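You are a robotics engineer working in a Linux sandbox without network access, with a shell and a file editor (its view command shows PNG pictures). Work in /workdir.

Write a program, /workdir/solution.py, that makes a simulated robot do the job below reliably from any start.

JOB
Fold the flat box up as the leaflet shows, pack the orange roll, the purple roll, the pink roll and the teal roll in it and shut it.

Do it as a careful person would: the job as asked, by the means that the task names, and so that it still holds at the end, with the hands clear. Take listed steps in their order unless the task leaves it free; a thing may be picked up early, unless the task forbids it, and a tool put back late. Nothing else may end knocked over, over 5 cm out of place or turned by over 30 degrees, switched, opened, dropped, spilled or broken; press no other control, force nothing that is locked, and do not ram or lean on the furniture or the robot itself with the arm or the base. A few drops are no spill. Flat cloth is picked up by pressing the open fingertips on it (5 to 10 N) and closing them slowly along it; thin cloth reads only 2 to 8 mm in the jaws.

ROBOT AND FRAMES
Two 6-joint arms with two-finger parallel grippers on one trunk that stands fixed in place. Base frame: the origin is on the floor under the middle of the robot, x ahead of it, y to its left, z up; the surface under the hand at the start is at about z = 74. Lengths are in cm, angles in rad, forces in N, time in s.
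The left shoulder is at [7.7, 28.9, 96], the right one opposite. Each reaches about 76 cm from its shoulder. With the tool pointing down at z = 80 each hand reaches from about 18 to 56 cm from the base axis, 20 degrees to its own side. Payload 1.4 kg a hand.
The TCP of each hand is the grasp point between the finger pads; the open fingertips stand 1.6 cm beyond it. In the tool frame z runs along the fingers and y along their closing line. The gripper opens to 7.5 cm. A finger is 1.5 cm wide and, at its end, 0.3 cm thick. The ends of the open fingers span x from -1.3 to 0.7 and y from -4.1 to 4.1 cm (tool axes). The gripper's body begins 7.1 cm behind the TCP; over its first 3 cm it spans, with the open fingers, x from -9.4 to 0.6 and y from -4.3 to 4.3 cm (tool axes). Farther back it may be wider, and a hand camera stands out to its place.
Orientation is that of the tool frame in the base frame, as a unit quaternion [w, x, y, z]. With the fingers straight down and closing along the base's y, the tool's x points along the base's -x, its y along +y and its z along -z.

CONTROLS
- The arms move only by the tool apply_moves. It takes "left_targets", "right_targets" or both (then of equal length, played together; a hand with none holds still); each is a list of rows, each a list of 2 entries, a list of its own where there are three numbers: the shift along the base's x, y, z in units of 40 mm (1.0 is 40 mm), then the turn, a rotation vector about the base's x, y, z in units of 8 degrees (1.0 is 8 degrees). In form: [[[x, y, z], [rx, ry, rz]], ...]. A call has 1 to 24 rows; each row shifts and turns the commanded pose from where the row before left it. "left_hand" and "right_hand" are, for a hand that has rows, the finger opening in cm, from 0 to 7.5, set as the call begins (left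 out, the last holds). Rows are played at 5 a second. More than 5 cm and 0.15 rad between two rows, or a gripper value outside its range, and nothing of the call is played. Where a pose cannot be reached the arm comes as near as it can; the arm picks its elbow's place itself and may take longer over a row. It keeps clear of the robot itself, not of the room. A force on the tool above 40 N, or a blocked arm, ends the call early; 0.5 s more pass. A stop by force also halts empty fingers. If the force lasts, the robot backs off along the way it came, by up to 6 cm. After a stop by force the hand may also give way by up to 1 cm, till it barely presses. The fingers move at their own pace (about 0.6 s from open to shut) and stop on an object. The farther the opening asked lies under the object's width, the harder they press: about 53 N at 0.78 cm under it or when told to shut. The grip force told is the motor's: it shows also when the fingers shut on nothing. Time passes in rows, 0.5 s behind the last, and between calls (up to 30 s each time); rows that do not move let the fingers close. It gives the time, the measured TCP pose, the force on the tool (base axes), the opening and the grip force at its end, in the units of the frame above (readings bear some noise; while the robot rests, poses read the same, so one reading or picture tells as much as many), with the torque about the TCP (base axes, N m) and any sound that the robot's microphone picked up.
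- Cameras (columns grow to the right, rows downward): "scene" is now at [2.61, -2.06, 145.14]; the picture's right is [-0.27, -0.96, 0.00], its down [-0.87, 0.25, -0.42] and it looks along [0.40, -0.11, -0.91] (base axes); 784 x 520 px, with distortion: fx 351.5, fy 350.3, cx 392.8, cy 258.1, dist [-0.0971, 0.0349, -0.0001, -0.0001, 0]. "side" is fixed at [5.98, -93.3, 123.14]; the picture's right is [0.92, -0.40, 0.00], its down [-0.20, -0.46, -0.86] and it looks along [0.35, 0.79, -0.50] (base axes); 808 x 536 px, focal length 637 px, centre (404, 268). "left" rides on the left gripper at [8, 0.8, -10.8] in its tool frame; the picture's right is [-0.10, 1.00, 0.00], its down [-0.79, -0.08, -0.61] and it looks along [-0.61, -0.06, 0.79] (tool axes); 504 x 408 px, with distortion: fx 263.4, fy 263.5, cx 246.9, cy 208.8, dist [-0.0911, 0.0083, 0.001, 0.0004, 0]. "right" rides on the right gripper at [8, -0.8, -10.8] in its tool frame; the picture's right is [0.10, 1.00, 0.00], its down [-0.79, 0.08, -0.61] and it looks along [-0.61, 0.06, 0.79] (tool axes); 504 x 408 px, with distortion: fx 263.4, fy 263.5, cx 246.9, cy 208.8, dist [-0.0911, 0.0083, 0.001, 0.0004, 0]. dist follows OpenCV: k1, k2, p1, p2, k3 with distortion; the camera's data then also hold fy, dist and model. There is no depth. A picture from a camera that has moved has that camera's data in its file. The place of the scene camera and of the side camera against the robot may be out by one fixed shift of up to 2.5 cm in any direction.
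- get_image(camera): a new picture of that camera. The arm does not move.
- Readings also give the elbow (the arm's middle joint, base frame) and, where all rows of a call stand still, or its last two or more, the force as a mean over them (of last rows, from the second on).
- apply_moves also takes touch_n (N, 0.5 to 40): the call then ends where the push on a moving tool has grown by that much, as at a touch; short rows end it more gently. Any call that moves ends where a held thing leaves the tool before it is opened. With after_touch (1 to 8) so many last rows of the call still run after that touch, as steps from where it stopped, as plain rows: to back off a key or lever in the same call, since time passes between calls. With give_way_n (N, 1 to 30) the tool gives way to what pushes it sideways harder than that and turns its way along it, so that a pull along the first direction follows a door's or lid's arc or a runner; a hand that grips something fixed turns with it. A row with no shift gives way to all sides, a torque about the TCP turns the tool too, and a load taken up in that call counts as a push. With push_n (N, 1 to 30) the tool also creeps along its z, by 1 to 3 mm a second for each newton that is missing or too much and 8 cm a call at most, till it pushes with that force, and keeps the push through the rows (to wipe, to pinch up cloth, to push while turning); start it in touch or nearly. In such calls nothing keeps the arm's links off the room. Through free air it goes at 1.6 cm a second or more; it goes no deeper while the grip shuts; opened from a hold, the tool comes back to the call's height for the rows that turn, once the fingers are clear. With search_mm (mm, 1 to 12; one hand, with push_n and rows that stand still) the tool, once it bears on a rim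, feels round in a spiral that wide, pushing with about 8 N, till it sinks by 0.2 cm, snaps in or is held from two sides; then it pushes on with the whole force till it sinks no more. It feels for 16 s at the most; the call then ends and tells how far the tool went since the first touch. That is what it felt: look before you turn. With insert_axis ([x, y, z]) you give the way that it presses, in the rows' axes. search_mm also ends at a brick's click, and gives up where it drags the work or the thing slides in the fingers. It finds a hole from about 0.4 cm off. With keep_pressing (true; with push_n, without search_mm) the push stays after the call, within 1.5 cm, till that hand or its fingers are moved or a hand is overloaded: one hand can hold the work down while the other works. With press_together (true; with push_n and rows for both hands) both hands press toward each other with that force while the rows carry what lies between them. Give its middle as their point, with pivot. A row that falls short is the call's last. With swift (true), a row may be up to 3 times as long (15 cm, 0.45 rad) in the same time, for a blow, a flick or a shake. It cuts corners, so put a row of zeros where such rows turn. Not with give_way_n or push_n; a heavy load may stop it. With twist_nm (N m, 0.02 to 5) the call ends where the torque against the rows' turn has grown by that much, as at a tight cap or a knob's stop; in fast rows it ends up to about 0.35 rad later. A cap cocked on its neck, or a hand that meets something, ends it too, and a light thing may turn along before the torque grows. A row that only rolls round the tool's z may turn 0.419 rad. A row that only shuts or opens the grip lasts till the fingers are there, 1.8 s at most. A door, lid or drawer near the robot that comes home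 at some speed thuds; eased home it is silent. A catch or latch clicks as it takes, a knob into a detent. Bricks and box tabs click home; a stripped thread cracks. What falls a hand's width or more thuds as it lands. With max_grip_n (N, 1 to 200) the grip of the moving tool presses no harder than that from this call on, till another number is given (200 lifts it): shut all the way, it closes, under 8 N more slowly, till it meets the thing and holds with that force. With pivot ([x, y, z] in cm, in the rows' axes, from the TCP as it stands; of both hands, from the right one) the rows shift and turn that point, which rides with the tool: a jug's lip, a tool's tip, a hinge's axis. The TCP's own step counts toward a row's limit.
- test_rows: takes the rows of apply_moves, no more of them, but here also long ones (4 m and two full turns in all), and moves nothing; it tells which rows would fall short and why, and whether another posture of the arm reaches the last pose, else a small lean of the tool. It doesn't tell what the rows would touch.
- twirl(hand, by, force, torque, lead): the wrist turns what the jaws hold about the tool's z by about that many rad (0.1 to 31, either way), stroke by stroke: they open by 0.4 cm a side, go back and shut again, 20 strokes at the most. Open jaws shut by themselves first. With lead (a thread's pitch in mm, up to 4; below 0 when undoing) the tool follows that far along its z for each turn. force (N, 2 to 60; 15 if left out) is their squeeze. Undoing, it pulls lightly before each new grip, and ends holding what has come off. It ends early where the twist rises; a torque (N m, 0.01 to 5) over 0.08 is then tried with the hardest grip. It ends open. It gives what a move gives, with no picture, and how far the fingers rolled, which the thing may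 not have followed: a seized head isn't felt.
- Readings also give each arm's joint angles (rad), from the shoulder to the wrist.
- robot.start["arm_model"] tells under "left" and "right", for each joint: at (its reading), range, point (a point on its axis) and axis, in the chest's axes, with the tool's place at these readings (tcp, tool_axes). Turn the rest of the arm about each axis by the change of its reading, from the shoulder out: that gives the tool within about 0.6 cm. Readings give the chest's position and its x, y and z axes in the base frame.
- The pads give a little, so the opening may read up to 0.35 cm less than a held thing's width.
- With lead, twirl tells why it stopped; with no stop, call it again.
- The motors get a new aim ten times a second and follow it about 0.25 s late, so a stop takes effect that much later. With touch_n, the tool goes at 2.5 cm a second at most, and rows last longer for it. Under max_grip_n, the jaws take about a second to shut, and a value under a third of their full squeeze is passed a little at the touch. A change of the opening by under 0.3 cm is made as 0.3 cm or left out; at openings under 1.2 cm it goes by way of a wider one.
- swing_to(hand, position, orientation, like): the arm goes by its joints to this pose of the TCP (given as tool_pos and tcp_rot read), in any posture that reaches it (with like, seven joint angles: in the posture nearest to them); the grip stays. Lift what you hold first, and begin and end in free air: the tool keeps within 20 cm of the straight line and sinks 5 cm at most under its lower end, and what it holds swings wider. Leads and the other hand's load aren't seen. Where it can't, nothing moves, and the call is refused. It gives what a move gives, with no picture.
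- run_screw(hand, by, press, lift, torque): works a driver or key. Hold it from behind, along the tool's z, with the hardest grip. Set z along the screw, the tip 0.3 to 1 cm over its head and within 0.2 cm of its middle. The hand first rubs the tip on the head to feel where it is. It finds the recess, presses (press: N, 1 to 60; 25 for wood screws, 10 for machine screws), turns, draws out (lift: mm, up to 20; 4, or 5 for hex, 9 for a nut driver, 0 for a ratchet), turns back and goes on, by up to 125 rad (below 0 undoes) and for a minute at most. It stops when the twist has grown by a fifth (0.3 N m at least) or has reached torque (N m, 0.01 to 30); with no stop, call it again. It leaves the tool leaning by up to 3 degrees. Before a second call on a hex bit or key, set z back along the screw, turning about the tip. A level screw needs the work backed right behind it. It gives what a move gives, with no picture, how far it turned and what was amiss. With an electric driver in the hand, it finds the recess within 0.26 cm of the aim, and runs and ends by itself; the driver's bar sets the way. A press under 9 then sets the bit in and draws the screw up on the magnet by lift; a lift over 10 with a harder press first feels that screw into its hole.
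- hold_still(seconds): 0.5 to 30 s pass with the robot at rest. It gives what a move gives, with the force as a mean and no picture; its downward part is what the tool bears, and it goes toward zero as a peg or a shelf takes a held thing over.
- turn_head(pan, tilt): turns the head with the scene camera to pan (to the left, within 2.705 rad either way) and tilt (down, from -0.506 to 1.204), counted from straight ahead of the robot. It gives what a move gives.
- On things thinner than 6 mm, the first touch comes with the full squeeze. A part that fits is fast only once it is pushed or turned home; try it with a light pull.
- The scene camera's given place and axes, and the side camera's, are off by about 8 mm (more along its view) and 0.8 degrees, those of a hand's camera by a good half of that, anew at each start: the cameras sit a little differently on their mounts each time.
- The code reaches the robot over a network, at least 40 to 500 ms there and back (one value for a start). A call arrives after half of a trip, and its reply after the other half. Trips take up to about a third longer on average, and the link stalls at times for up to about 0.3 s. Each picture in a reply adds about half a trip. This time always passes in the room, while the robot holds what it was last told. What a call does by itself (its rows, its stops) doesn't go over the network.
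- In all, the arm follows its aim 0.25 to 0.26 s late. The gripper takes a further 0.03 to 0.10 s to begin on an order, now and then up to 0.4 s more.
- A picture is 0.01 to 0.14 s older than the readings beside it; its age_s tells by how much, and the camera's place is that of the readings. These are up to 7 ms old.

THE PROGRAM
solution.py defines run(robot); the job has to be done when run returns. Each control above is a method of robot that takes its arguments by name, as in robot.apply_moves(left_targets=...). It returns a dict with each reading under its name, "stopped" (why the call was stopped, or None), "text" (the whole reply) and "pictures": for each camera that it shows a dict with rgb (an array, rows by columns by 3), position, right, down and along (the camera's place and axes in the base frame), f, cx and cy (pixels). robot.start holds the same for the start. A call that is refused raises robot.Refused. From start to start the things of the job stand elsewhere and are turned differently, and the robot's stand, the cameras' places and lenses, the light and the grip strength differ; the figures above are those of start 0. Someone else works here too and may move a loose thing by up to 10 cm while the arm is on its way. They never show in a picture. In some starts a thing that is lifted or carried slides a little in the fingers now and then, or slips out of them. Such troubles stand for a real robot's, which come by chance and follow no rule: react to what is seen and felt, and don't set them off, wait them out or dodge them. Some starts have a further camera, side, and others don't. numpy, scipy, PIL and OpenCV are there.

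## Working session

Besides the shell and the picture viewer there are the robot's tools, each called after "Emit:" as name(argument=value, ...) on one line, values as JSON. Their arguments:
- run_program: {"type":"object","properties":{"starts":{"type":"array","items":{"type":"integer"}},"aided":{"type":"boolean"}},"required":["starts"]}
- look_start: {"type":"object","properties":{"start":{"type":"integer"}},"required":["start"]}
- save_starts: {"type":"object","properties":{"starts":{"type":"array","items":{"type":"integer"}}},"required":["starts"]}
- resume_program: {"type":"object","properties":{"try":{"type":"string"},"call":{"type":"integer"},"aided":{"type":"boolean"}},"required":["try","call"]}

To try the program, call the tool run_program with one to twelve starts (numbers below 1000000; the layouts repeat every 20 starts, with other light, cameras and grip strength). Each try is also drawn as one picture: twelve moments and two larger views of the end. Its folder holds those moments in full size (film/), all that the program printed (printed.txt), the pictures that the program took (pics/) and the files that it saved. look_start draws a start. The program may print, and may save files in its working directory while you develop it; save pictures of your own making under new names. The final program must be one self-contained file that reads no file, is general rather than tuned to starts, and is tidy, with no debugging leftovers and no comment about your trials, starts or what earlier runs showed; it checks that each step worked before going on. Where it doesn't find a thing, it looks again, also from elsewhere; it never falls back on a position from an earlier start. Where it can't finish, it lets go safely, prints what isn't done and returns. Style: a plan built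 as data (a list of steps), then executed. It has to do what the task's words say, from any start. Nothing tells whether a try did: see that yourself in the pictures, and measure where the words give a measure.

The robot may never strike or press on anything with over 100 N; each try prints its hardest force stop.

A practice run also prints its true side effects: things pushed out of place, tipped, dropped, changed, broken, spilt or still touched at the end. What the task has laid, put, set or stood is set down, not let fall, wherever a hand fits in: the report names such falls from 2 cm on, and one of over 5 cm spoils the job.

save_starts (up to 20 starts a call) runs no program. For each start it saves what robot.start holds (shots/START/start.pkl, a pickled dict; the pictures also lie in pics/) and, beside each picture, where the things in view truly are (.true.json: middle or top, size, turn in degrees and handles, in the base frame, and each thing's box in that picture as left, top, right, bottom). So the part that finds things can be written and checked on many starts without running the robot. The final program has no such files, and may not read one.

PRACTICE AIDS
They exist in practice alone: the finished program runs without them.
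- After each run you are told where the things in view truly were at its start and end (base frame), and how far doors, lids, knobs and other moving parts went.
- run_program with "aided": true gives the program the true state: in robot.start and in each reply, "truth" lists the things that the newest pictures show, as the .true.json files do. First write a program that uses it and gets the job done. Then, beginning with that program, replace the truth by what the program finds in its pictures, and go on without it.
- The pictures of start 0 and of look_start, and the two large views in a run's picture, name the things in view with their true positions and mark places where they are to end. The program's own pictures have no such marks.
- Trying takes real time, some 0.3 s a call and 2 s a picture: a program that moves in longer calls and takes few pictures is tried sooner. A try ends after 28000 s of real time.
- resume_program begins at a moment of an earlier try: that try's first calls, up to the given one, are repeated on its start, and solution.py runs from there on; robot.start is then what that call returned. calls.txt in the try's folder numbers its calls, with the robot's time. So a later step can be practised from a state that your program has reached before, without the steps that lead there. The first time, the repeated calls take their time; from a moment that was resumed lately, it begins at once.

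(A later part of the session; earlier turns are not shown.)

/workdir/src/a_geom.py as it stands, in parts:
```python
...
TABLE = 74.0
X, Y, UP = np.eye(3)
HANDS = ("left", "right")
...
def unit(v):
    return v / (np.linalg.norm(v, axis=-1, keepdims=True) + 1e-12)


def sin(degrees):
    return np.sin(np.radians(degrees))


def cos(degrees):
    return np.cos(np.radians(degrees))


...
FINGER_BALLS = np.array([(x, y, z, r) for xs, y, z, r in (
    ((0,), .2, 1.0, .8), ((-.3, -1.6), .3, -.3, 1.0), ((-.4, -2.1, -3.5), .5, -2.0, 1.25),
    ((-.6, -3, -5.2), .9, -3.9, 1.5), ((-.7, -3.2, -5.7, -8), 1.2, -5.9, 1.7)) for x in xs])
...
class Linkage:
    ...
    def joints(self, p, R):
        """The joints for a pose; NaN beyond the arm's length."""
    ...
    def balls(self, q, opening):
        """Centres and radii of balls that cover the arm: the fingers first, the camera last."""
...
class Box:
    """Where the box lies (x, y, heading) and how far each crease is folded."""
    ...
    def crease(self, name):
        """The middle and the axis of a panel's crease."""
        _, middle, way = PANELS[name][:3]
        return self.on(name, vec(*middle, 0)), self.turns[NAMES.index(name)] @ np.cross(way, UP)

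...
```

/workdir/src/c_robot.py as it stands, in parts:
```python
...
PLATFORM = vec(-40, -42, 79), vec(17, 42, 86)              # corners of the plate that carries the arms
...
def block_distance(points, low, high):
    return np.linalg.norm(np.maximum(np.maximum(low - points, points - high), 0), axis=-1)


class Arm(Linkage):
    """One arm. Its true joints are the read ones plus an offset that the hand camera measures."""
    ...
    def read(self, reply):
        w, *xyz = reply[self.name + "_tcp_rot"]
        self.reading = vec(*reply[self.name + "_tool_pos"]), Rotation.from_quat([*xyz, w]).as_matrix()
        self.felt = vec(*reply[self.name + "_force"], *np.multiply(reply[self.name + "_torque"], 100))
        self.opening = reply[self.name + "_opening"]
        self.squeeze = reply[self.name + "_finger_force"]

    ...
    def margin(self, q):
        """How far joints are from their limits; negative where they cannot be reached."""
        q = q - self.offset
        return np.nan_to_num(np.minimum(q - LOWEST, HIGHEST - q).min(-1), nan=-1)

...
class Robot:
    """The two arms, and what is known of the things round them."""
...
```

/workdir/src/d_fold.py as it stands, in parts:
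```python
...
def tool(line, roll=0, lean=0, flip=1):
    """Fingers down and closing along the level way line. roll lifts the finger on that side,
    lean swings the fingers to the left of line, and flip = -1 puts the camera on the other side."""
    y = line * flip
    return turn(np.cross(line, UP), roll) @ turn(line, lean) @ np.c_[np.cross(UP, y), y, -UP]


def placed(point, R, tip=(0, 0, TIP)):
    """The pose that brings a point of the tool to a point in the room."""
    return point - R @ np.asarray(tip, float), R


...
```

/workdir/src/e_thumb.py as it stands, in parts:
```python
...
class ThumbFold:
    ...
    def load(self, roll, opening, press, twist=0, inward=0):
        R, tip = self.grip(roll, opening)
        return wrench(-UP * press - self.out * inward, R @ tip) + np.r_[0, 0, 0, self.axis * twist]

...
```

```bash
cd /workdir; cat devbot.py common.py e17.py mock.py mont.py; cat dv.py
```

```text
# ======== dev harness
import pickle,glob,sys
np.set_printoptions(precision=2,suppress=True,linewidth=200)
TRUE={'left side':'far side','right side':'near side','left front ear':'far front ear','right front ear':'near front ear','left back ear':'far back ear','right back ear':'near back ear','left lid wing':'far wing','right lid wing':'near wing','lid flap':'flap'}
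class Api:
    def __init__(s,r): s.r=r; s.start=r.start; s.T={}; s.n=0; s.t=r.start['time_s']; s.see(r.start); s.ex=None
    def see(s,o):
        s.fresh=set()
        for t in o.get('truth') or []:
            n=t['name'].replace('flat box ',''); n=TRUE.get(n,n); s.T[n]=t; s.fresh.add(n)
    def __getattr__(s,name):
        def f(**k):
            o=getattr(s.r,name)(**k); s.n+=1; s.see(o); s.t=o.get('time_s',s.t); s.o=o
            if o.get('stopped'): print('STOP',s.n,o['stopped'][:110])
            ex=[l for l in o['text'].split('\n') if l.split(':')[0] not in o and l.strip()] if name=='apply_moves' else s.ex
            if ex and ex!=s.ex: print('TEXT',s.n,[l[:200] for l in ex[:3]])
            s.ex=ex
            if o.get('sound'): print('SOUND',s.n,o['sound'])
            return o
        return f
HIST={}
def save(r,tag=''):
    st=dict(arms={h:{k:v for k,v in a.__dict__.items()} for h,a in r.arms.items()},box=r.box and (r.box.place,r.box.angles),rest={k:v for k,v in r.__dict__.items() if k not in('api','arms','box','seen')},n=r.api.n,T=r.api.T)
    HIST[r.api.t]=pickle.dumps(st); pickle.dump(HIST,open('state.pkl','wb'))
    if tag: print(f'== {tag}: call {r.api.n}')
def boot(robot):
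    if robot.start['time_s']==0: r=Robot(Api(robot))
    else:
        r=Robot.__new__(Robot); r.api=Api(robot); r.arms={h:Arm.__new__(Arm) for h in HANDS}
        H=pickle.load(open(glob.glob(f'/workdir/runs/{RESUME}*/state.pkl')[0],'rb')); HIST.update({t:v for t,v in H.items() if t<=robot.start['time_s']+.7})
        st=pickle.loads(HIST[max(HIST)]); assert abs(max(HIST)-robot.start['time_s'])<1.5,(max(HIST),robot.start['time_s'])
        for h,a in st['arms'].items(): r.arms[h].__dict__.update(a)
        r.box=st['box'] and Box(*st['box']); r.__dict__.update(st['rest']); r.api.n=st['n']; r.api.T={**st['T'],**r.api.T}
    globals()["CUR"]=r; return r
def truebox(r):
    T=r.api.T; b=T['flat box']
    return Box([*b['centre'][:2],(b['yaw']+360)%360-180],{n:T[n]['now'] if n in T else 0. for n in NAMES[1:]})
def say(r,tag,arm=None,parts=(),extra=''):
    T=r.api.T; out=f'{r.api.n} {tag}:'
    if arm:
        p,R=arm.now; g=arm.pose(arm.goal)
        out+=f' dp{((p-g[0])@r.box.R).round(1)} dr{(np.degrees(rotation_vector(R@g[1].T))@r.box.R).round(0)} F{(arm.felt[:3]@r.box.R).round(0)} o{arm.opening:.2f} g{arm.squeeze:.0f}'
    out+=' | '+' '.join(f"{n}={T[n]['now']:.0f}{'' if n in r.api.fresh else '*'}/{r.box.angles[n]:.0f}" for n in parts if n in T)
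    if 'flat box' in T: b=truebox(r); out+=f" B{b.place[:2]}{b.place[2]:.0f}/{r.box.place.round(1)}"
    print(out,extra)
def snap(r,fit,name=None):
    view,box=fit.view,fit.box
    s=1.3; im=cv2.resize(view.rgb[:,:,::-1],None,fx=s,fy=s); P,N,O=card_edges(view,box)
    if len(P):
        off,ok=edge_offsets(view,P,N,3)
        for u,o,k in zip(view.project(P),off,ok): cv2.circle(im,tuple(int(v) for v in (u+.5)*s),1,(0,255,0) if k and abs(o)<1.5 else (0,0,255),-1)
    cv2.imwrite(f'fit_{r.api.n:03d}{name or ""}.png',im)
def calibrate(r,arm,spots):
    for (x,y,z),head,roll,lean in spots:
        opts=[placed(r.box.at((x+dx,y+dy,z)),tool(turn(UP,head+dh)@Y,roll,lean+dl)) for dx in (0,-4,4) for dy in (0,5) for dh in (0,-25,25) for dl in (0,-15,-30,-45,15)]
        ok=[o for o in opts if merit(r,arm,[o])>1]
        r.travel(arm,ok[0],WIDE); f=r.look(arm.name,slid=0); snap(r,f)
        say(r,'cal',arm,extra=f'{np.degrees(arm.offset).round(1)} {f.change[:3]} {np.degrees(f.change[3:]).round(1)} {f.agree}/{f.count}')
def drag(r,arm,goal):
    a=r.box; b=Box(goal); R=tool(Y)
    def P(box,h,z): return placed(box.at((0,0,z)),turn(UP,box.place[2]+h)@R)
    h=choose((0,30,-30,60,-60,90,-90),lambda h:merit(r,arm,[P(a,h,4),P(a,h,.3),P(b,h,.3)]),'drag')
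    r.travel(arm,P(a,h,3),WIDE); r.move(arm,P(a,h,.3),step=.5,load=wrench(-UP*5),wait=2)
    way=unit(b.origin-a.origin)
    r.move(arm,P(b,h,.3),step=.5,swing=2,load=wrench(-UP*5+way*2),wait=2)
    r.move(arm,load=wrench(-UP*2),wait=2); r.move(arm,P(b,h,9),step=1); r.box=b; r.look(arm.name,slid=1.5); say(r,'seen',arm)
def begin(robot):
    r=boot(robot); R=r.arms['right']; L=r.arms['left']
    if not r.box:
        r.box=truebox(r); r.doubt[:3,:3]=np.diag(vec(1,1,2)**2)
        r.leaflet=vec(r.api.T['label roll tray']['centre'][0]+17,0,74),vec(-.866,0,.5)
        r.travel(L,(vec(28,32,100),tool(Y)))
        calibrate(r,R,[((2,0,16),0,0,0),((0,-4,8),90,15,0),((-2,-8,8),-60,-20,0),((0,-18,9),0,15,-20)])
        drag(r,R,(34,-16,0)); save(r,'dragged')
    return r,R,L
RESUME="029"
def fs(r,arm,f):
    p,R=arm.now; a=np.degrees(np.arcsin(R[2,1]*f.flip)); th=r.api.T[f.name]['now']; d=f.inset+(arm.opening+.15-f.gap(th,a))/(cos(a) if th-a<90 else sin(th)/sin(th-a))
    return f'[a{a:.0f} th{th:.0f} d{d:.1f} g{arm.squeeze:.0f} F{arm.felt[:3]@f.out:.0f},{arm.felt[2]:.0f}]'
def thumb_grip(r,arm,name,width,goal,places,N=21,H=0,G0=11,hold=0):
    start=r.box.angles[name]; b0=truebox(r).place
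    f,st=plan_thumb_fold(r,arm,name,width,start,goal,places); a0,op0=st[0][1:]; a0-=2*(start<8)
    r.travel(arm,f.pose(a0,WIDE,7),WIDE); snap(r,r.look(arm.name)); f.aim_at(r.box)
    out=f'{name} N{N} H{H} G{G0} {start:.0f}->{st[-1][0]:.0f} d{f.inset:.1f} {f.along},{f.lean},{f.flip}: '
    wide=lambda back:(lambda P:(P[0]-P[1][:,1]*f.flip*(WIDE-op0)*.4,P[1]))(f.pose(a0,WIDE,back))
    r.move(arm,wide(1.2),step=1,wait=1); r.settle(arm,.25)
    r.move(arm,wide(0),step=.3,load=f.load(a0,WIDE,2),wait=2)
    r.move(arm,f.pose(a0,op0),load=f.load(a0,op0,2),grip=op0-.1,squeeze=20,wait=3)
    for k in (.5,1): r.move(arm,load=f.load(a0,op0,N*k),wait=3)
    r.move(arm,load=f.load(a0,op0,N,0,H),grip=op0-1.2,squeeze=G0,wait=3); out+=fs(r,arm,f)
    i=0; ends=[0]
    while i<len(st)-1:
        j=max(k for k in range(i+1,len(st)) if k==i+1 or st[i][2]-st[k][2]<.8 and st[k][0]-st[i][0]<26); th,a,op=st[j]; G,tw=f.effort(th,a,op)
        r.move(arm,*[f.pose(*s[1:]) for s in st[j:i:-2][::-1]],swing=3.5,load=f.load(a,op,N,tw,H),grip=op-(1.2 if G<30 else .3),squeeze=G0 if G==11 else G,wait=1); i=j; ends.append(j)
        out+=fs(r,arm,f)
        if hold and len(ends)<4: r.take(r.api.hold_still(seconds=hold)); out+='H'+fs(r,arm,f)
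    rest=springs_back_to(st[-1][0]); back=[k for k in ends[-3::-2] if st[k][0]>rest]+[min(range(len(st)),key=lambda k:abs(st[k][0]-rest))]
    for k in back: th,a,op=st[k]; r.move(arm,f.pose(a,op),swing=6,load=f.load(a,op,N*(.6 if k==back[-1] else 1)),grip=op,squeeze=30,wait=1)
    r.move(arm,load=f.load(a,op,1),wait=3); op=min(WIDE,op+1); r.move(arm,f.pose(a,op,.5),grip=op,wait=1); r.move(arm,f.pose(a,op,4),f.pose(a0,op,8),step=1.2); r.move(arm,grip=WIDE,wait=2)
    r.box=r.box.folded({name:rest}); ft=r.look(arm.name,{name:(max(0,start-10),rest+20)}); snap(r,ft)
    print(out,f"rest {r.api.T[name]['now']:.0f}/{r.box.angles[name]:.0f} box{(truebox(r).place-b0).round(1)}")
def run(robot):
    r,R,L=begin(robot)
    for name,w,kw in (('near side',3.92,dict(N=24,H=5,hold=4)),('far side',3.92,dict(N=22,H=5)),('near wing',3.1,dict(N=24,H=0,G0=15,hold=4)),('far wing',3.1,dict(N=22,H=7,G0=15))):
        for k in range(2):
            try: thumb_grip(r,R,name,w,160,(0,-3,3),**{**kw,'hold':kw.get('hold',0)*(k==0)}); save(r)
            except Stopped: R.load*=0; r.move(R,lifted(R.now,8),grip=WIDE)
"""Dry run without physics: renders the box that the program believes in. usage: mock.py start | mock.py run call"""
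import sys,pickle,json,glob,os,copy,numpy as np,cv2
from scipy.spatial.transform import Rotation as Rt
G={'__name__':'sol'}; exec(compile(open('/workdir/solution.py').read(),'solution.py','exec'),G)
class Mock:
    Refused=Exception
    def __init__(s,i):
        s.start=st=pickle.load(open(f'/workdir/shots/{i}/start.pkl','rb')); T={}
        for f in glob.glob(f'/workdir/shots/{i}/pics/*.true.json'):
            for t in json.load(open(f))['things']: T[t['name']]=t
        st['truth']=list(T.values()); s.o={k:copy.deepcopy(v) for k,v in st.items() if k not in('pictures','truth','arm_model')}; s.o['text']=''
        s.P={h:(np.array(st[h+'_tool_pos']),Rt.from_quat(np.roll(st[h+'_tcp_rot'],-1)).as_matrix()) for h in('left','right')}
    def reply(s):
        r=G.get('CUR')
        for h,a in r.arms.items():
            p,R=a.pose(a.aim); s.P[h]=p,R; s.o[h+'_tool_pos']=list(p); s.o[h+'_tcp_rot']=list(np.roll(Rt.from_matrix(R).as_quat(),1)); s.o[h+'_force']=[0,0,0]; s.o[h+'_torque']=[0,0,0]
        s.o['time_s']+=1; s.o['stopped']=None; return dict(s.o)
    def apply_moves(s,**k):
        for h in s.P:
            if h+'_hand' in k: assert h+'_targets' in k; s.o[h+'_opening']=k[h+'_hand']
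            assert len(k.get(h+'_targets',[]))<=24 and np.isfinite(np.array(k.get(h+'_targets',[0]))).all()
        if os.environ.get('OFF'):
            for h,a in G['CUR'].arms.items():
                if h+'_targets' in k:
                    p,R=a.pose(a.aim); o=a.told[0]-p; l=getattr(s,h,o*0); setattr(s,h,o)
                    if np.linalg.norm(o)>3: print(G['CUR'].api.n+1,len(k[h+'_targets']),o.round(1),'%.1f d%.1f rot%.0f'%(np.linalg.norm(o),np.linalg.norm(o-l),np.degrees(np.linalg.norm(G['rotation_vector'](a.told[1]@R.T)))))
        return s.reply()
    def hold_still(s,**k): return s.reply()
    def get_image(s,camera):
        r=G['CUR']; pic=dict(s.start['pictures'][camera])
        if camera in s.P:
            a=r.arms[camera]; p,R=a.pose(a.aim); C=R@a.camera[1]; pic.update(position=p+R@a.camera[0],right=C[:,0],down=C[:,1],along=C[:,2])
            if len(a.mounts)<5: a.mounts=[np.zeros(3)]*5
        v=G['View'](pic); W,H=v.size
        if camera in s.P: p,R=a.pose(a.aim+a.offset); v.eye,v.R=p+R@(a.camera[0]+np.median(a.mounts,0)),R@a.camera[1]
        im=np.full((H*2,W*2,3),120,'u1'); b=r.box; Q=[]
        for n,pn in G['PANELS'].items():
            o=np.array(pn[3]); o=np.concatenate([np.linspace(x,y,8)[:-1] for x,y in zip(o,np.roll(o,-1,0))]); F=[b.on(n,np.c_[o,o[:,0]*0+z]) for z in(.15,-.15)]
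            F.sort(key=lambda f:-np.linalg.norm(f.mean(0)-v.eye)); Q.append((n!='base',abs(b.angles.get(n,0))>5,-np.linalg.norm(F[0].mean(0)-v.eye),F))
        px=lambda P:np.int32(v.project(P)*2+1)
        for q in sorted(Q,key=lambda q:q[:3]):
            cv2.fillPoly(im,[px(q[3][0])],(50,45,40) if q[1] else (170,135,95)); cv2.fillPoly(im,[px(q[3][1])],(170,135,95))
            if not q[0]:
                for sl in G['SLOTS']: cv2.fillPoly(im,[px(b.on('base',np.c_[sl,[.15]*4]))],(60,60,60))
        pic['rgb']=cv2.resize(im,(int(W),int(H)),interpolation=cv2.INTER_AREA); return dict(pictures={camera:pic},text='',time_s=s.o['time_s'])
os.makedirs('/tmp/mock',exist_ok=True); os.chdir('/tmp/mock'); G['MOCK']=True
m=Mock(int(sys.argv[1]))
if len(sys.argv)>2:
    H=pickle.load(open(glob.glob(f'/workdir/runs/{G["RESUME"]}*/state.pkl')[0],'rb')); t=[t for t,v in H.items() if pickle.loads(v)['n']==int(sys.argv[2])][0]
    m.start['time_s']=m.o['time_s']=t; m.start['truth']=[]
G['run'](m)
import cv2,numpy as np,glob,sys
# usage: mont.py glob [cols] [crop x0,y0,x1,y1|-] [scale] [idx list]
fs=sorted(glob.glob(sys.argv[1])); cols=int(sys.argv[2]) if len(sys.argv)>2 else 4
if len(sys.argv)>5: fs=eval('fs'+sys.argv[5]) if sys.argv[5][0]=='[' else [fs[int(i)] for i in sys.argv[5].split(',')]
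ims=[]
for f in fs:
    im=cv2.imread(f)
    if len(sys.argv)>3 and sys.argv[3]!='-':
        x0,y0,x1,y1=map(int,sys.argv[3].split(','));im=im[y0:y1,x0:x1]
    s=float(sys.argv[4]) if len(sys.argv)>4 else 1
    im=cv2.resize(im,None,fx=s,fy=s,interpolation=cv2.INTER_CUBIC if s>=1 else cv2.INTER_AREA)
    cv2.putText(im,f.split('/')[-1][:-4],(3,14),0,.5,(0,255,255),1);ims.append(im)
H=max(i.shape[0] for i in ims);W=max(i.shape[1] for i in ims)
ims=[cv2.copyMakeBorder(i,0,H-i.shape[0],0,W-i.shape[1],0) for i in ims]
ims+=[ims[0]*0]*(-len(ims)%cols)
cv2.imwrite('v/m.png',np.vstack([np.hstack(ims[k:k+cols]) for k in range(0,len(ims),cols)]))
import pickle,glob,json,sys,time
for f in sorted(glob.glob('/workdir/src/[ab]_*.py')): exec(open(f).read())
np.set_printoptions(precision=2,suppress=True,linewidth=190)
def q2R(q): return Rotation.from_quat([q[1],q[2],q[3],q[0]]).as_matrix()
def draw(view,box,s=1.4):
    im=cv2.resize(view.rgb[:,:,::-1],None,fx=s,fy=s)
    P,N,O=card_edges(view,box)
    if len(P):
        off,ok=edge_offsets(view,P,N,3)
        for u,o,k in zip(view.project(P),off,ok): cv2.circle(im,tuple(int(v) for v in (u+.5)*s),1,(0,255,0) if k and abs(o)<1.5 else (0,0,255),-1)
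    return im
def sheet(ims,cols=3,f='v/m.png'):
    H=max(i.shape[0] for i in ims);W=max(i.shape[1] for i in ims)
    ims=[cv2.copyMakeBorder(i,0,H-i.shape[0],0,W-i.shape[1],0) for i in ims]; ims+=[ims[0]*0]*(-len(ims)%cols)
    cv2.imwrite(f,np.vstack([np.hstack(ims[k:k+cols]) for k in range(0,len(ims),cols)]))
```

View /workdir/start0/pics/000_scene.png

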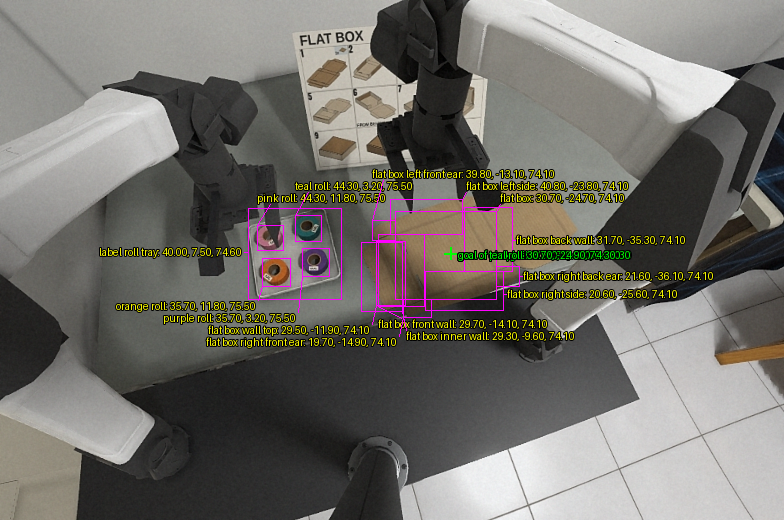

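```bash
cd /workdir; ls -la v/ | head -50; ls runs; cat shots/18/pics/000_scene.true.json | python3 -c "
import json,sys
d=json.load(sys.stdin)
for k,v in d.items():
    if k!='things': print(k,v)
for t in d['things']: print({k:v for k,v in t.items() if k not in ('box',)})
" | cut -c1-400
```

```text
total 136228
drwxr-xr-x 2 agent agent   12288 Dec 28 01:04 .
drwxr-xr-x 9 agent agent    4096 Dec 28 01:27 ..
-rw-r--r-- 1 agent agent    4230 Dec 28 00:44 E_023_start18_left.pkl
-rw-r--r-- 1 agent agent    6118 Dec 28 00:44 E_023_start18_right.pkl
-rw-r--r-- 1 agent agent    4230 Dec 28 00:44 E_023_start9_left.pkl
-rw-r--r-- 1 agent agent    6118 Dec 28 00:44 E_023_start9_right.pkl
-rw-r--r-- 1 agent agent   60105 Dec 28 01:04 calfit.pkl
-rw-r--r-- 1 agent agent   83199 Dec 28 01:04 calfit2.pkl
-rw-r--r-- 1 agent agent  701480 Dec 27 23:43 ff_00_right.png
-rw-r--r-- 1 agent agent 1692579 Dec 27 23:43 ff_00_scene.png
-rw-r--r-- 1 agent agent 1618698 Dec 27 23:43 ff_00_side.png
-rw-r--r-- 1 agent agent  820777 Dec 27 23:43 ff_01_right.png
-rw-r--r-- 1 agent agent 1386869 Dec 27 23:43 ff_01_scene.png
-rw-r--r-- 1 agent agent 1951393 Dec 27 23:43 ff_01_side.png
-rw-r--r-- 1 agent agent  862668 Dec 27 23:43 ff_02_right.png
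-rw-r--r-- 1 agent agent 1352112 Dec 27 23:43 ff_02_scene.png
-rw-r--r-- 1 agent agent 1976242 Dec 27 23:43 ff_02_side.png
-rw-r--r-- 1 agent agent  733338 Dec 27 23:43 ff_03_right.png
-rw-r--r-- 1 agent agent 1411913 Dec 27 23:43 ff_03_scene.png
-rw-r--r-- 1 agent agent 1605564 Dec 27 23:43 ff_03_side.png
-rw-r--r-- 1 agent agent  716618 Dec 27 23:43 ff_04_right.png
-rw-r--r-- 1 agent agent 1700763 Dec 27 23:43 ff_04_scene.png
-rw-r--r-- 1 agent agent 1919507 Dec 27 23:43 ff_04_side.png
-rw-r--r-- 1 agent agent  739287 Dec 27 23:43 ff_05_right.png
-rw-r--r-- 1 agent agent 1364249 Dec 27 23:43 ff_05_scene.png
-rw-r--r-- 1 agent agent 1436841 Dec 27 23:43 ff_05_side.png
-rw-r--r-- 1 agent agent  850599 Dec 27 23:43 ff_06_right.png
-rw-r--r-- 1 agent agent 1552929 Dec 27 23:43 ff_06_scene.png
-rw-r--r-- 1 agent agent 1627739 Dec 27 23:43 ff_06_side.png
-rw-r--r-- 1 agent agent  819965 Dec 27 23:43 ff_07_right.png
-rw-r--r-- 1 agent agent 1395415 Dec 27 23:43 ff_07_scene.png
-rw-r--r-- 1 agent agent 1625645 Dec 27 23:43 ff_07_side.png
-rw-r--r-- 1 agent agent  837940 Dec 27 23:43 ff_08_right.png
-rw-r--r-- 1 agent agent 1347674 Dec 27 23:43 ff_08_scene.png
-rw-r--r-- 1 agent agent 1742169 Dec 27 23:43 ff_08_side.png
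-rw-r--r-- 1 agent agent  734483 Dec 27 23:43 ff_09_right.png
-rw-r--r-- 1 agent agent 1480346 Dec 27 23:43 ff_09_scene.png
-rw-r--r-- 1 agent agent 1659514 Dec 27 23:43 ff_09_side.png
-rw-r--r-- 1 agent agent  730830 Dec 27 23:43 ff_10_right.png
-rw-r--r-- 1 agent agent 1457176 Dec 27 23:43 ff_10_scene.png
-rw-r--r-- 1 agent agent 1748357 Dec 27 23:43 ff_10_side.png
-rw-r--r-- 1 agent agent  714900 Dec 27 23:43 ff_11_right.png
-rw-r--r-- 1 agent agent 1605345 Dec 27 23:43 ff_11_scene.png
-rw-r--r-- 1 agent agent 1684542 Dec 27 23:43 ff_11_side.png
-rw-r--r-- 1 agent agent  714626 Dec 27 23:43 ff_12_right.png
-rw-r--r-- 1 agent agent 1718707 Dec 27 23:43 ff_12_scene.png
-rw-r--r-- 1 agent agent 1720335 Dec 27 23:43 ff_12_side.png
-rw-r--r-- 1 agent agent  801688 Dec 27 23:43 ff_13_right.png
-rw-r--r-- 1 agent agent 1776653 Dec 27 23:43 ff_13_scene.png
002_start0
003_start0
004_start18
005_start18
006_start18
007_start18
008_start18
009_start18
010_start18
011_start18
012_start18
013_start18
014_start18
015_start18
016_start18
017_start18
018_start18
019_start18
020_start18
021_start18
022_start18
023_start18
023_start9
024_start18
025_start18
026_start18
027_start18
028_start18
029_start18
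030_start18
031_start18
032_start18
033_start18
time_s 0.0
{'name': 'flat box', 'centre': [39.5, -10.4, 74.1], 'size': [16.3, 17.3, 0.3], 'yaw': 173.0, 'tilt': 0, 'foot_top_z': [74.0, 74.3]}
{'name': 'orange roll', 'centre': [35.6, 22.7, 75.5], 'size': [5.4, 5.4, 2.2], 'yaw': -141.0, 'tilt': 0, 'foot_top_z': [74.4, 76.6]}
{'name': 'flat box inside', 'top': [39.4, -10.5, 74.3], 'size': [13.6, 13.6], 'yaw': 173.0}
{'name': 'purple roll', 'centre': [35.4, 14.1, 75.5], 'size': [5.4, 5.4, 2.2], 'yaw': -106.0, 'tilt': 0, 'foot_top_z': [74.4, 76.6]}
{'name': 'pink roll', 'centre': [44.2, 22.6, 75.5], 'size': [5.4, 5.4, 2.2], 'yaw': -71.0, 'tilt': 0, 'foot_top_z': [74.4, 76.6]}
{'name': 'teal roll', 'centre': [44.0, 14.0, 75.5], 'size': [5.4, 5.4, 2.2], 'yaw': -36.0, 'tilt': 0, 'foot_top_z': [74.4, 76.6]}
{'name': 'flat box right side', 'centre': [29.4, -9.2, 74.1], 'moves': 'turns', 'axis': [0.11, 0.99, 0.0], 'pivot': [31.4, -9.4, 74.1], 'now': 0.0, 'shut_open': [90.0, 0.0]}
{'name': 'flat box right front ear', 'centre': [30.7, 1.5, 74.1], 'handles': [[31.3, 3.2, 74.1]], 'moves': 'turns', 'axis': [0.99, -0.11, 0.0], 'pivot': [30.3, -0.9, 74.1], 'now': 0.0, 'shut_open': [90.0, 0.0]}
{'name': 'label roll tray', 'centre': [39.8, 18.4, 74.6], 'size': [18.0, 18.0, 1.2], 'yaw': -91.0, 'tilt': 0, 'foot_top_z': [74.0, 75.2]}
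{'name': 'flat box right back ear', 'centre': [28.2, -19.7, 74.1], 'handles': [[28.5, -21.4, 74.1]], 'moves': 'turns', 'axis': [-0.99, 0.11, 0.0], 'pivot': [28.4, -17.5, 74.1], 'now': 0.0, 'shut_open': [90.0, 0.0]}
{'name': 'flat box front wall', 'centre': [40.7, 0.2, 74.1], 'moves': 'turns', 'axis': [0.99, -0.11, 0.0], 'pivot': [40.5, -1.8, 74.1], 'now': -0.0, 'shut_open': [90.0, 0.0]}
{'name': 'flat box wall top', 'centre': [40.9, 2.5, 74.1], 'moves': 'turns', 'axis': [0.99, -0.11, 0.0], 'pivot': [40.9, 2.1, 74.1], 'now': 0.0, 'shut_open': [90.0, 0.0]}
{'name': 'flat box back wall', 'centre': [38.2, -20.9, 74.1], 'moves': 'turns', 'axis': [-0.99, 0.11, 0.0], 'pivot': [38.5, -19.0, 74.1], 'now': -0.0, 'shut_open': [90.0, 0.0]}
{'name': 'flat box inner wall', 'centre': [41.2, 4.7, 74.1], 'handles': [[41.3, 5.8, 74.1]], 'moves': 'turns', 'axis': [0.99, -0.11, 0.0], 'pivot': [41.0, 2.8, 74.1], 'now': 0.0, 'shut_open': [90.0, 0.0]}
{'name': 'flat box right lid wing', 'centre': [27.9, -30.2, 74.1], 'handles': [[27.0, -30.9, 74.1]], 'moves': 'turns', 'axis': [0.11, 0.99, 0.0], 'pivot': [29.4, -30.1, 74.1], 'now': 0.0, 'shut_open': [90.0, 0.0]}
{'name': 'flat box left side', 'centre': [49.5, -11.5, 74.1], 'moves': 'turns', 'axis': [-0.11, -0.99, 0.0], 'pivot': [47.6, -11.3, 74.1], 'now': 0.0, 'shut_open': [90.0, 0.0]}
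```

```bash
cd /workdir; ls v | grep -v '^ff_' ; ls runs/002_start0 runs/002_start0/pics runs/003_start0/pics; cat runs/002_start0/calls.txt | head -20
```

```text
E_023_start18_left.pkl
E_023_start18_right.pkl
E_023_start9_left.pkl
E_023_start9_right.pkl
calfit.pkl
calfit2.pkl
k_023_start18_left_00.png
k_023_start18_left_01.png
k_023_start18_left_02.png
k_023_start18_left_03.png
k_023_start18_left_04.png
k_023_start18_left_05.png
k_023_start18_left_06.png
k_023_start18_left_07.png
k_023_start18_left_08.png
k_023_start18_left_09.png
k_023_start18_left_10.png
k_023_start18_left_11.png
k_023_start18_left_12.png
k_023_start18_left_13.png
k_023_start18_right_00.png
k_023_start18_right_01.png
k_023_start18_right_02.png
k_023_start18_right_03.png
k_023_start18_right_04.png
k_023_start18_right_05.png
k_023_start18_right_06.png
k_023_start18_right_07.png
k_023_start18_right_08.png
k_023_start18_right_09.png
k_023_start18_right_10.png
k_023_start18_right_11.png
k_023_start18_right_12.png
k_023_start18_right_13.png
k_023_start18_right_14.png
k_023_start18_right_15.png
k_023_start18_right_16.png
k_023_start18_right_17.png
k_023_start18_right_18.png
k_023_start18_right_19.png
k_023_start18_right_20.png
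k_023_start18_right_21.png
k_023_start9_left_00.png
k_023_start9_left_01.png
k_023_start9_left_02.png
k_023_start9_left_03.png
k_023_start9_left_04.png
k_023_start9_left_05.png
k_023_start9_left_06.png
k_023_start9_left_07.png
k_023_start9_left_08.png
k_023_start9_left_09.png
k_023_start9_left_10.png
k_023_start9_left_11.png
k_023_start9_left_12.png
k_023_start9_left_13.png
k_023_start9_right_00.png
k_023_start9_right_01.png
k_023_start9_right_02.png
k_023_start9_right_03.png
k_023_start9_right_04.png
k_023_start9_right_05.png
k_023_start9_right_06.png
k_023_start9_right_07.png
k_023_start9_right_08.png
k_023_start9_right_09.png
k_023_start9_right_10.png
k_023_start9_right_11.png
k_023_start9_right_12.png
k_023_start9_right_13.png
k_023_start9_right_14.png
k_023_start9_right_15.png
k_023_start9_right_16.png
k_023_start9_right_17.png
k_023_start9_right_18.png
k_023_start9_right_19.png
k_023_start9_right_20.png
k_023_start9_right_21.png
m.png
m0.png
m1.png
runs/002_start0:
calls.txt
film
film.png
pics
printed.txt
solution.py

runs/002_start0/pics:
000_left.json
000_left.png
000_right.json
000_right.png
000_scene.json
000_scene.png
000_side.json
000_side.png
003_right.json
003_right.png
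006_right.json
006_right.png
008_right.json
008_right.png
011_right.json
011_right.png
013_right.json
013_right.png
016_right.json
016_right.png
018_right.json
018_right.png
021_right.json
021_right.png
023_right.json
023_right.png
026_scene.json
026_scene.png
027_side.json
027_side.png

runs/003_start0/pics:
000_left.json
000_left.png
000_right.json
000_right.png
000_scene.json
000_scene.png
000_side.json
000_side.png
005_right.json
005_right.png
008_right.json
008_right.png
010_right.json
010_right.png
013_right.json
013_right.png
015_right.json
015_right.png
017_right.json
017_right.png
020_right.json
020_right.png
022_right.json
022_right.png
025_right.json
025_right.png
1 2.2 s apply_moves
2 5.0 s apply_moves
3 5.4 s get_image
4 7.4 s apply_moves
5 8.0 s get_image
6 10.4 s apply_moves
7 10.9 s get_image
8 12.9 s apply_moves
9 13.4 s get_image
10 15.8 s apply_moves
11 16.3 s get_image
12 18.3 s apply_moves
13 18.8 s get_image
14 21.2 s apply_moves
15 21.7 s get_image
16 23.9 s apply_moves
17 24.4 s get_image
18 26.6 s apply_moves
19 27.1 s get_image
20 31.1 s apply_moves
```

```bash
cd /workdir; python3 mont.py 'runs/003_start0/pics/0*_right.png' 5 - 0.5
```

```text
(no output)
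```

View /workdir/v/m.png

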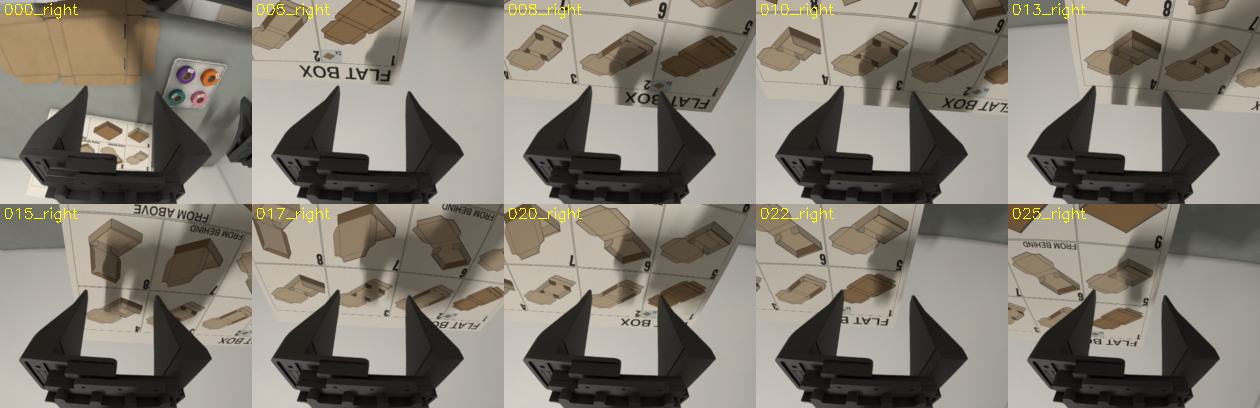

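```bash
cd /workdir; python3 -c "
import cv2,numpy as np
ims=[cv2.imread(f'runs/003_start0/pics/{n}_right.png')[0:230] for n in ('015','017','020','022')]
ims=[cv2.resize(cv2.rotate(i,cv2.ROTATE_180),None,fx=1.5,fy=1.5,interpolation=cv2.INTER_CUBIC) for i in ims]
cv2.imwrite('v/m.png',np.vstack([np.hstack(ims[:2]),np.hstack(ims[2:])]))"
```

```text
(no output)
```

View /workdir/v/m.png

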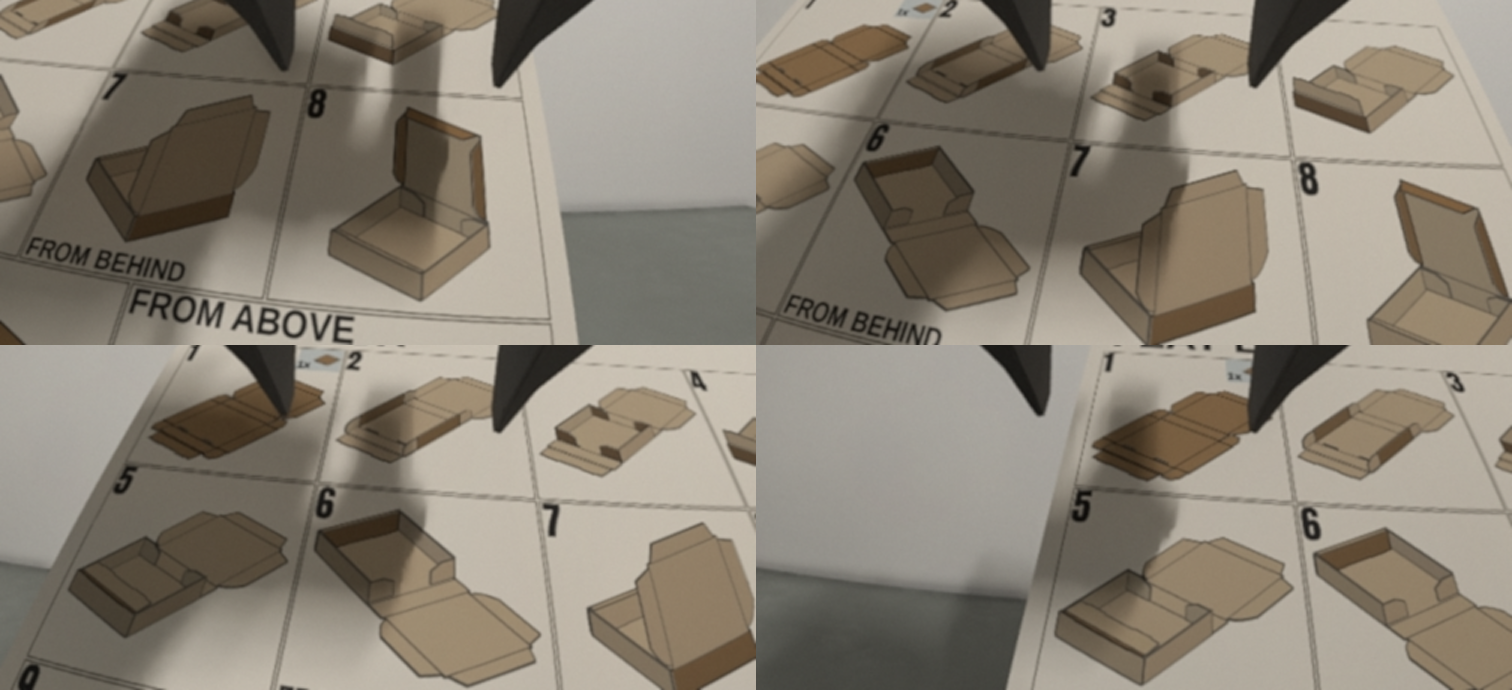

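```bash
cd /workdir; cat > t13.py <<'E'
exec(open('dv.py').read()); exec(open('src/c_robot.py').read()); exec(open('src/d_fold.py').read())
st=pickle.load(open('shots/18/start.pkl','rb'))
r=Robot.__new__(Robot); r.arms={h:Arm(h,st) for h in HANDS}; r.leaflet=None; r.low_things=[]; r.box=None
TH=np.arange(20,166,5.)
def rng(arm,box,name,along,lean,flip,rho=1.5):
    mid,ax=box.crease(name); out=unit(np.cross(UP,ax))
    P=[placed(mid+ax*along+rho*(out*cos(t)+UP*sin(t)),tool(out,t-90,lean,flip)) for t in TH]
    q=arm.joints(np.array([p for p,_ in P]),np.array([R for _,R in P])); m=arm.margin(q)>.04
    c,rad=arm.balls(np.nan_to_num(q),.3); n=2*len(FINGER_BALLS)
    low=(c[:,n:,2]-rad[n:]-TABLE).min(1); pl=(block_distance(c,*PLATFORM)-rad).min(1)
    ok=m&(low>-.2)&(pl>0)
    i=14
    if not ok[i]: return None
    a=b=i
    while a>0 and ok[a-1]: a-=1
    while b<len(TH)-1 and ok[b+1]: b+=1
    return TH[a],TH[b]
for h in HANDS:
  arm=r.arms[h]
  for pl in [(33,-15,0),(33,-15,-30),(33,-15,-60),(33,-15,30),(33,-22,-45),(38,-22,-60),(35,-8,-30),(35,-8,20),(38,-30,-90)]:
    box=Box(pl); o=f'{h} {pl}: '
    for name in('near side','far side'):
        res=[(x,al,le,fl) for al in(-5,0,5) for le in range(-45,46,15) for fl in(1,-1) for x in [rng(arm,box,name,al,le,fl)] if x]
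        if not res: o+=f' {name} none'; continue
        hi=max(res,key=lambda t:(t[0][1],-t[0][0])); lo=min(res,key=lambda t:(t[0][0],-t[0][1]))
        o+=f' | {name} hi {hi[0][0]:.0f}-{hi[0][1]:.0f}{hi[1:]} lo {lo[0][0]:.0f}-{lo[0][1]:.0f}{lo[1:]}'
    print(o)
E
python3 t13.py
```

```text
left (33, -15, 0):  | near side hi 80-150(-5, 45, -1) lo 75-110(5, 0, -1) | far side hi 55-150(-5, -45, 1) lo 55-150(-5, -45, 1)
left (33, -15, -30):  | near side hi 45-125(5, 45, -1) lo 45-125(5, 45, -1) far side none
left (33, -15, -60):  | near side hi 30-105(5, 15, -1) lo 25-100(5, 30, -1) far side none
left (33, -15, 30):  | near side hi 75-155(-5, 30, -1) lo 70-150(-5, 45, -1) | far side hi 45-155(-5, -15, 1) lo 25-150(0, -30, 1)
left (33, -22, -45):  | near side hi 50-105(0, 30, 1) lo 30-100(5, 45, -1) far side none
left (38, -22, -60):  | near side hi 25-90(-5, 30, -1) lo 25-90(-5, 30, -1) far side none
left (35, -8, -30):  | near side hi 65-130(-5, 45, -1) lo 45-125(5, 30, 1) | far side hi 90-155(-5, -30, 1) lo 85-110(5, -45, -1)
left (35, -8, 20):  | near side hi 60-155(-5, 30, -1) lo 60-155(-5, 30, -1) | far side hi 50-155(0, -30, 1) lo 30-150(0, -45, 1)
left (38, -30, -90):  | near side hi 60-90(-5, -30, -1) lo 60-90(-5, -30, -1) far side none
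right (33, -15, 0):  | near side hi 75-150(-5, -15, -1) lo 70-110(-5, -45, -1) | far side hi 65-150(0, 0, -1) lo 50-140(-5, 30, 1)
right (33, -15, -30):  | near side hi 75-155(-5, 0, 1) lo 55-120(0, 30, 1) | far side hi 50-155(-5, 15, -1) lo 30-140(-5, 45, -1)
right (33, -15, -60):  | near side hi 40-155(5, 0, 1) lo 40-155(5, 0, 1) | far side hi 25-155(-5, 15, -1) lo 25-155(-5, 15, -1)
right (33, -15, 30):  | near side hi 55-140(0, -30, -1) lo 55-140(0, -30, -1) | far side hi 70-155(5, 30, -1) lo 65-150(-5, 15, 1)
right (33, -22, -45):  | near side hi 70-155(5, -15, 1) lo 45-115(5, 30, 1) | far side hi 40-155(0, 15, -1) lo 30-135(-5, 45, -1)
right (38, -22, -60):  | near side hi 25-155(0, 0, 1) lo 25-155(0, 0, 1) | far side hi 25-155(-5, 30, -1) lo 25-155(-5, 30, -1)
right (35, -8, -30):  | near side hi 60-155(5, -30, 1) lo 55-120(-5, 30, 1) | far side hi 40-155(-5, 30, -1) lo 30-150(-5, 45, -1)
right (35, -8, 20):  | near side hi 55-140(0, -30, -1) lo 50-135(-5, -45, 1) | far side hi 80-155(5, -30, 1) lo 65-140(-5, 30, 1)
right (38, -30, -90):  | near side hi 25-155(-5, -15, 1) lo 25-155(-5, -15, 1) | far side hi 25-155(-5, 15, -1) lo 25-155(-5, 15, -1)
```

```bash
cd /workdir; python3 - <<'E'
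import cv2,numpy as np,os
ims=[]
for i in (7,3,16,14):
    for c in ('side','scene'):
        f=f'shots/{i}/pics/000_{c}.png'
        if os.path.exists(f):
            im=cv2.resize(cv2.imread(f),(520,345),interpolation=cv2.INTER_AREA); cv2.putText(im,f'{i}{c}',(3,14),0,.5,(0,255,255),1); ims.append(im)
ims=ims[:6]
cv2.imwrite('v/m.png',np.vstack([np.hstack(ims[:3]),np.hstack(ims[3:6])]))
E
```

```text
(no output)
```

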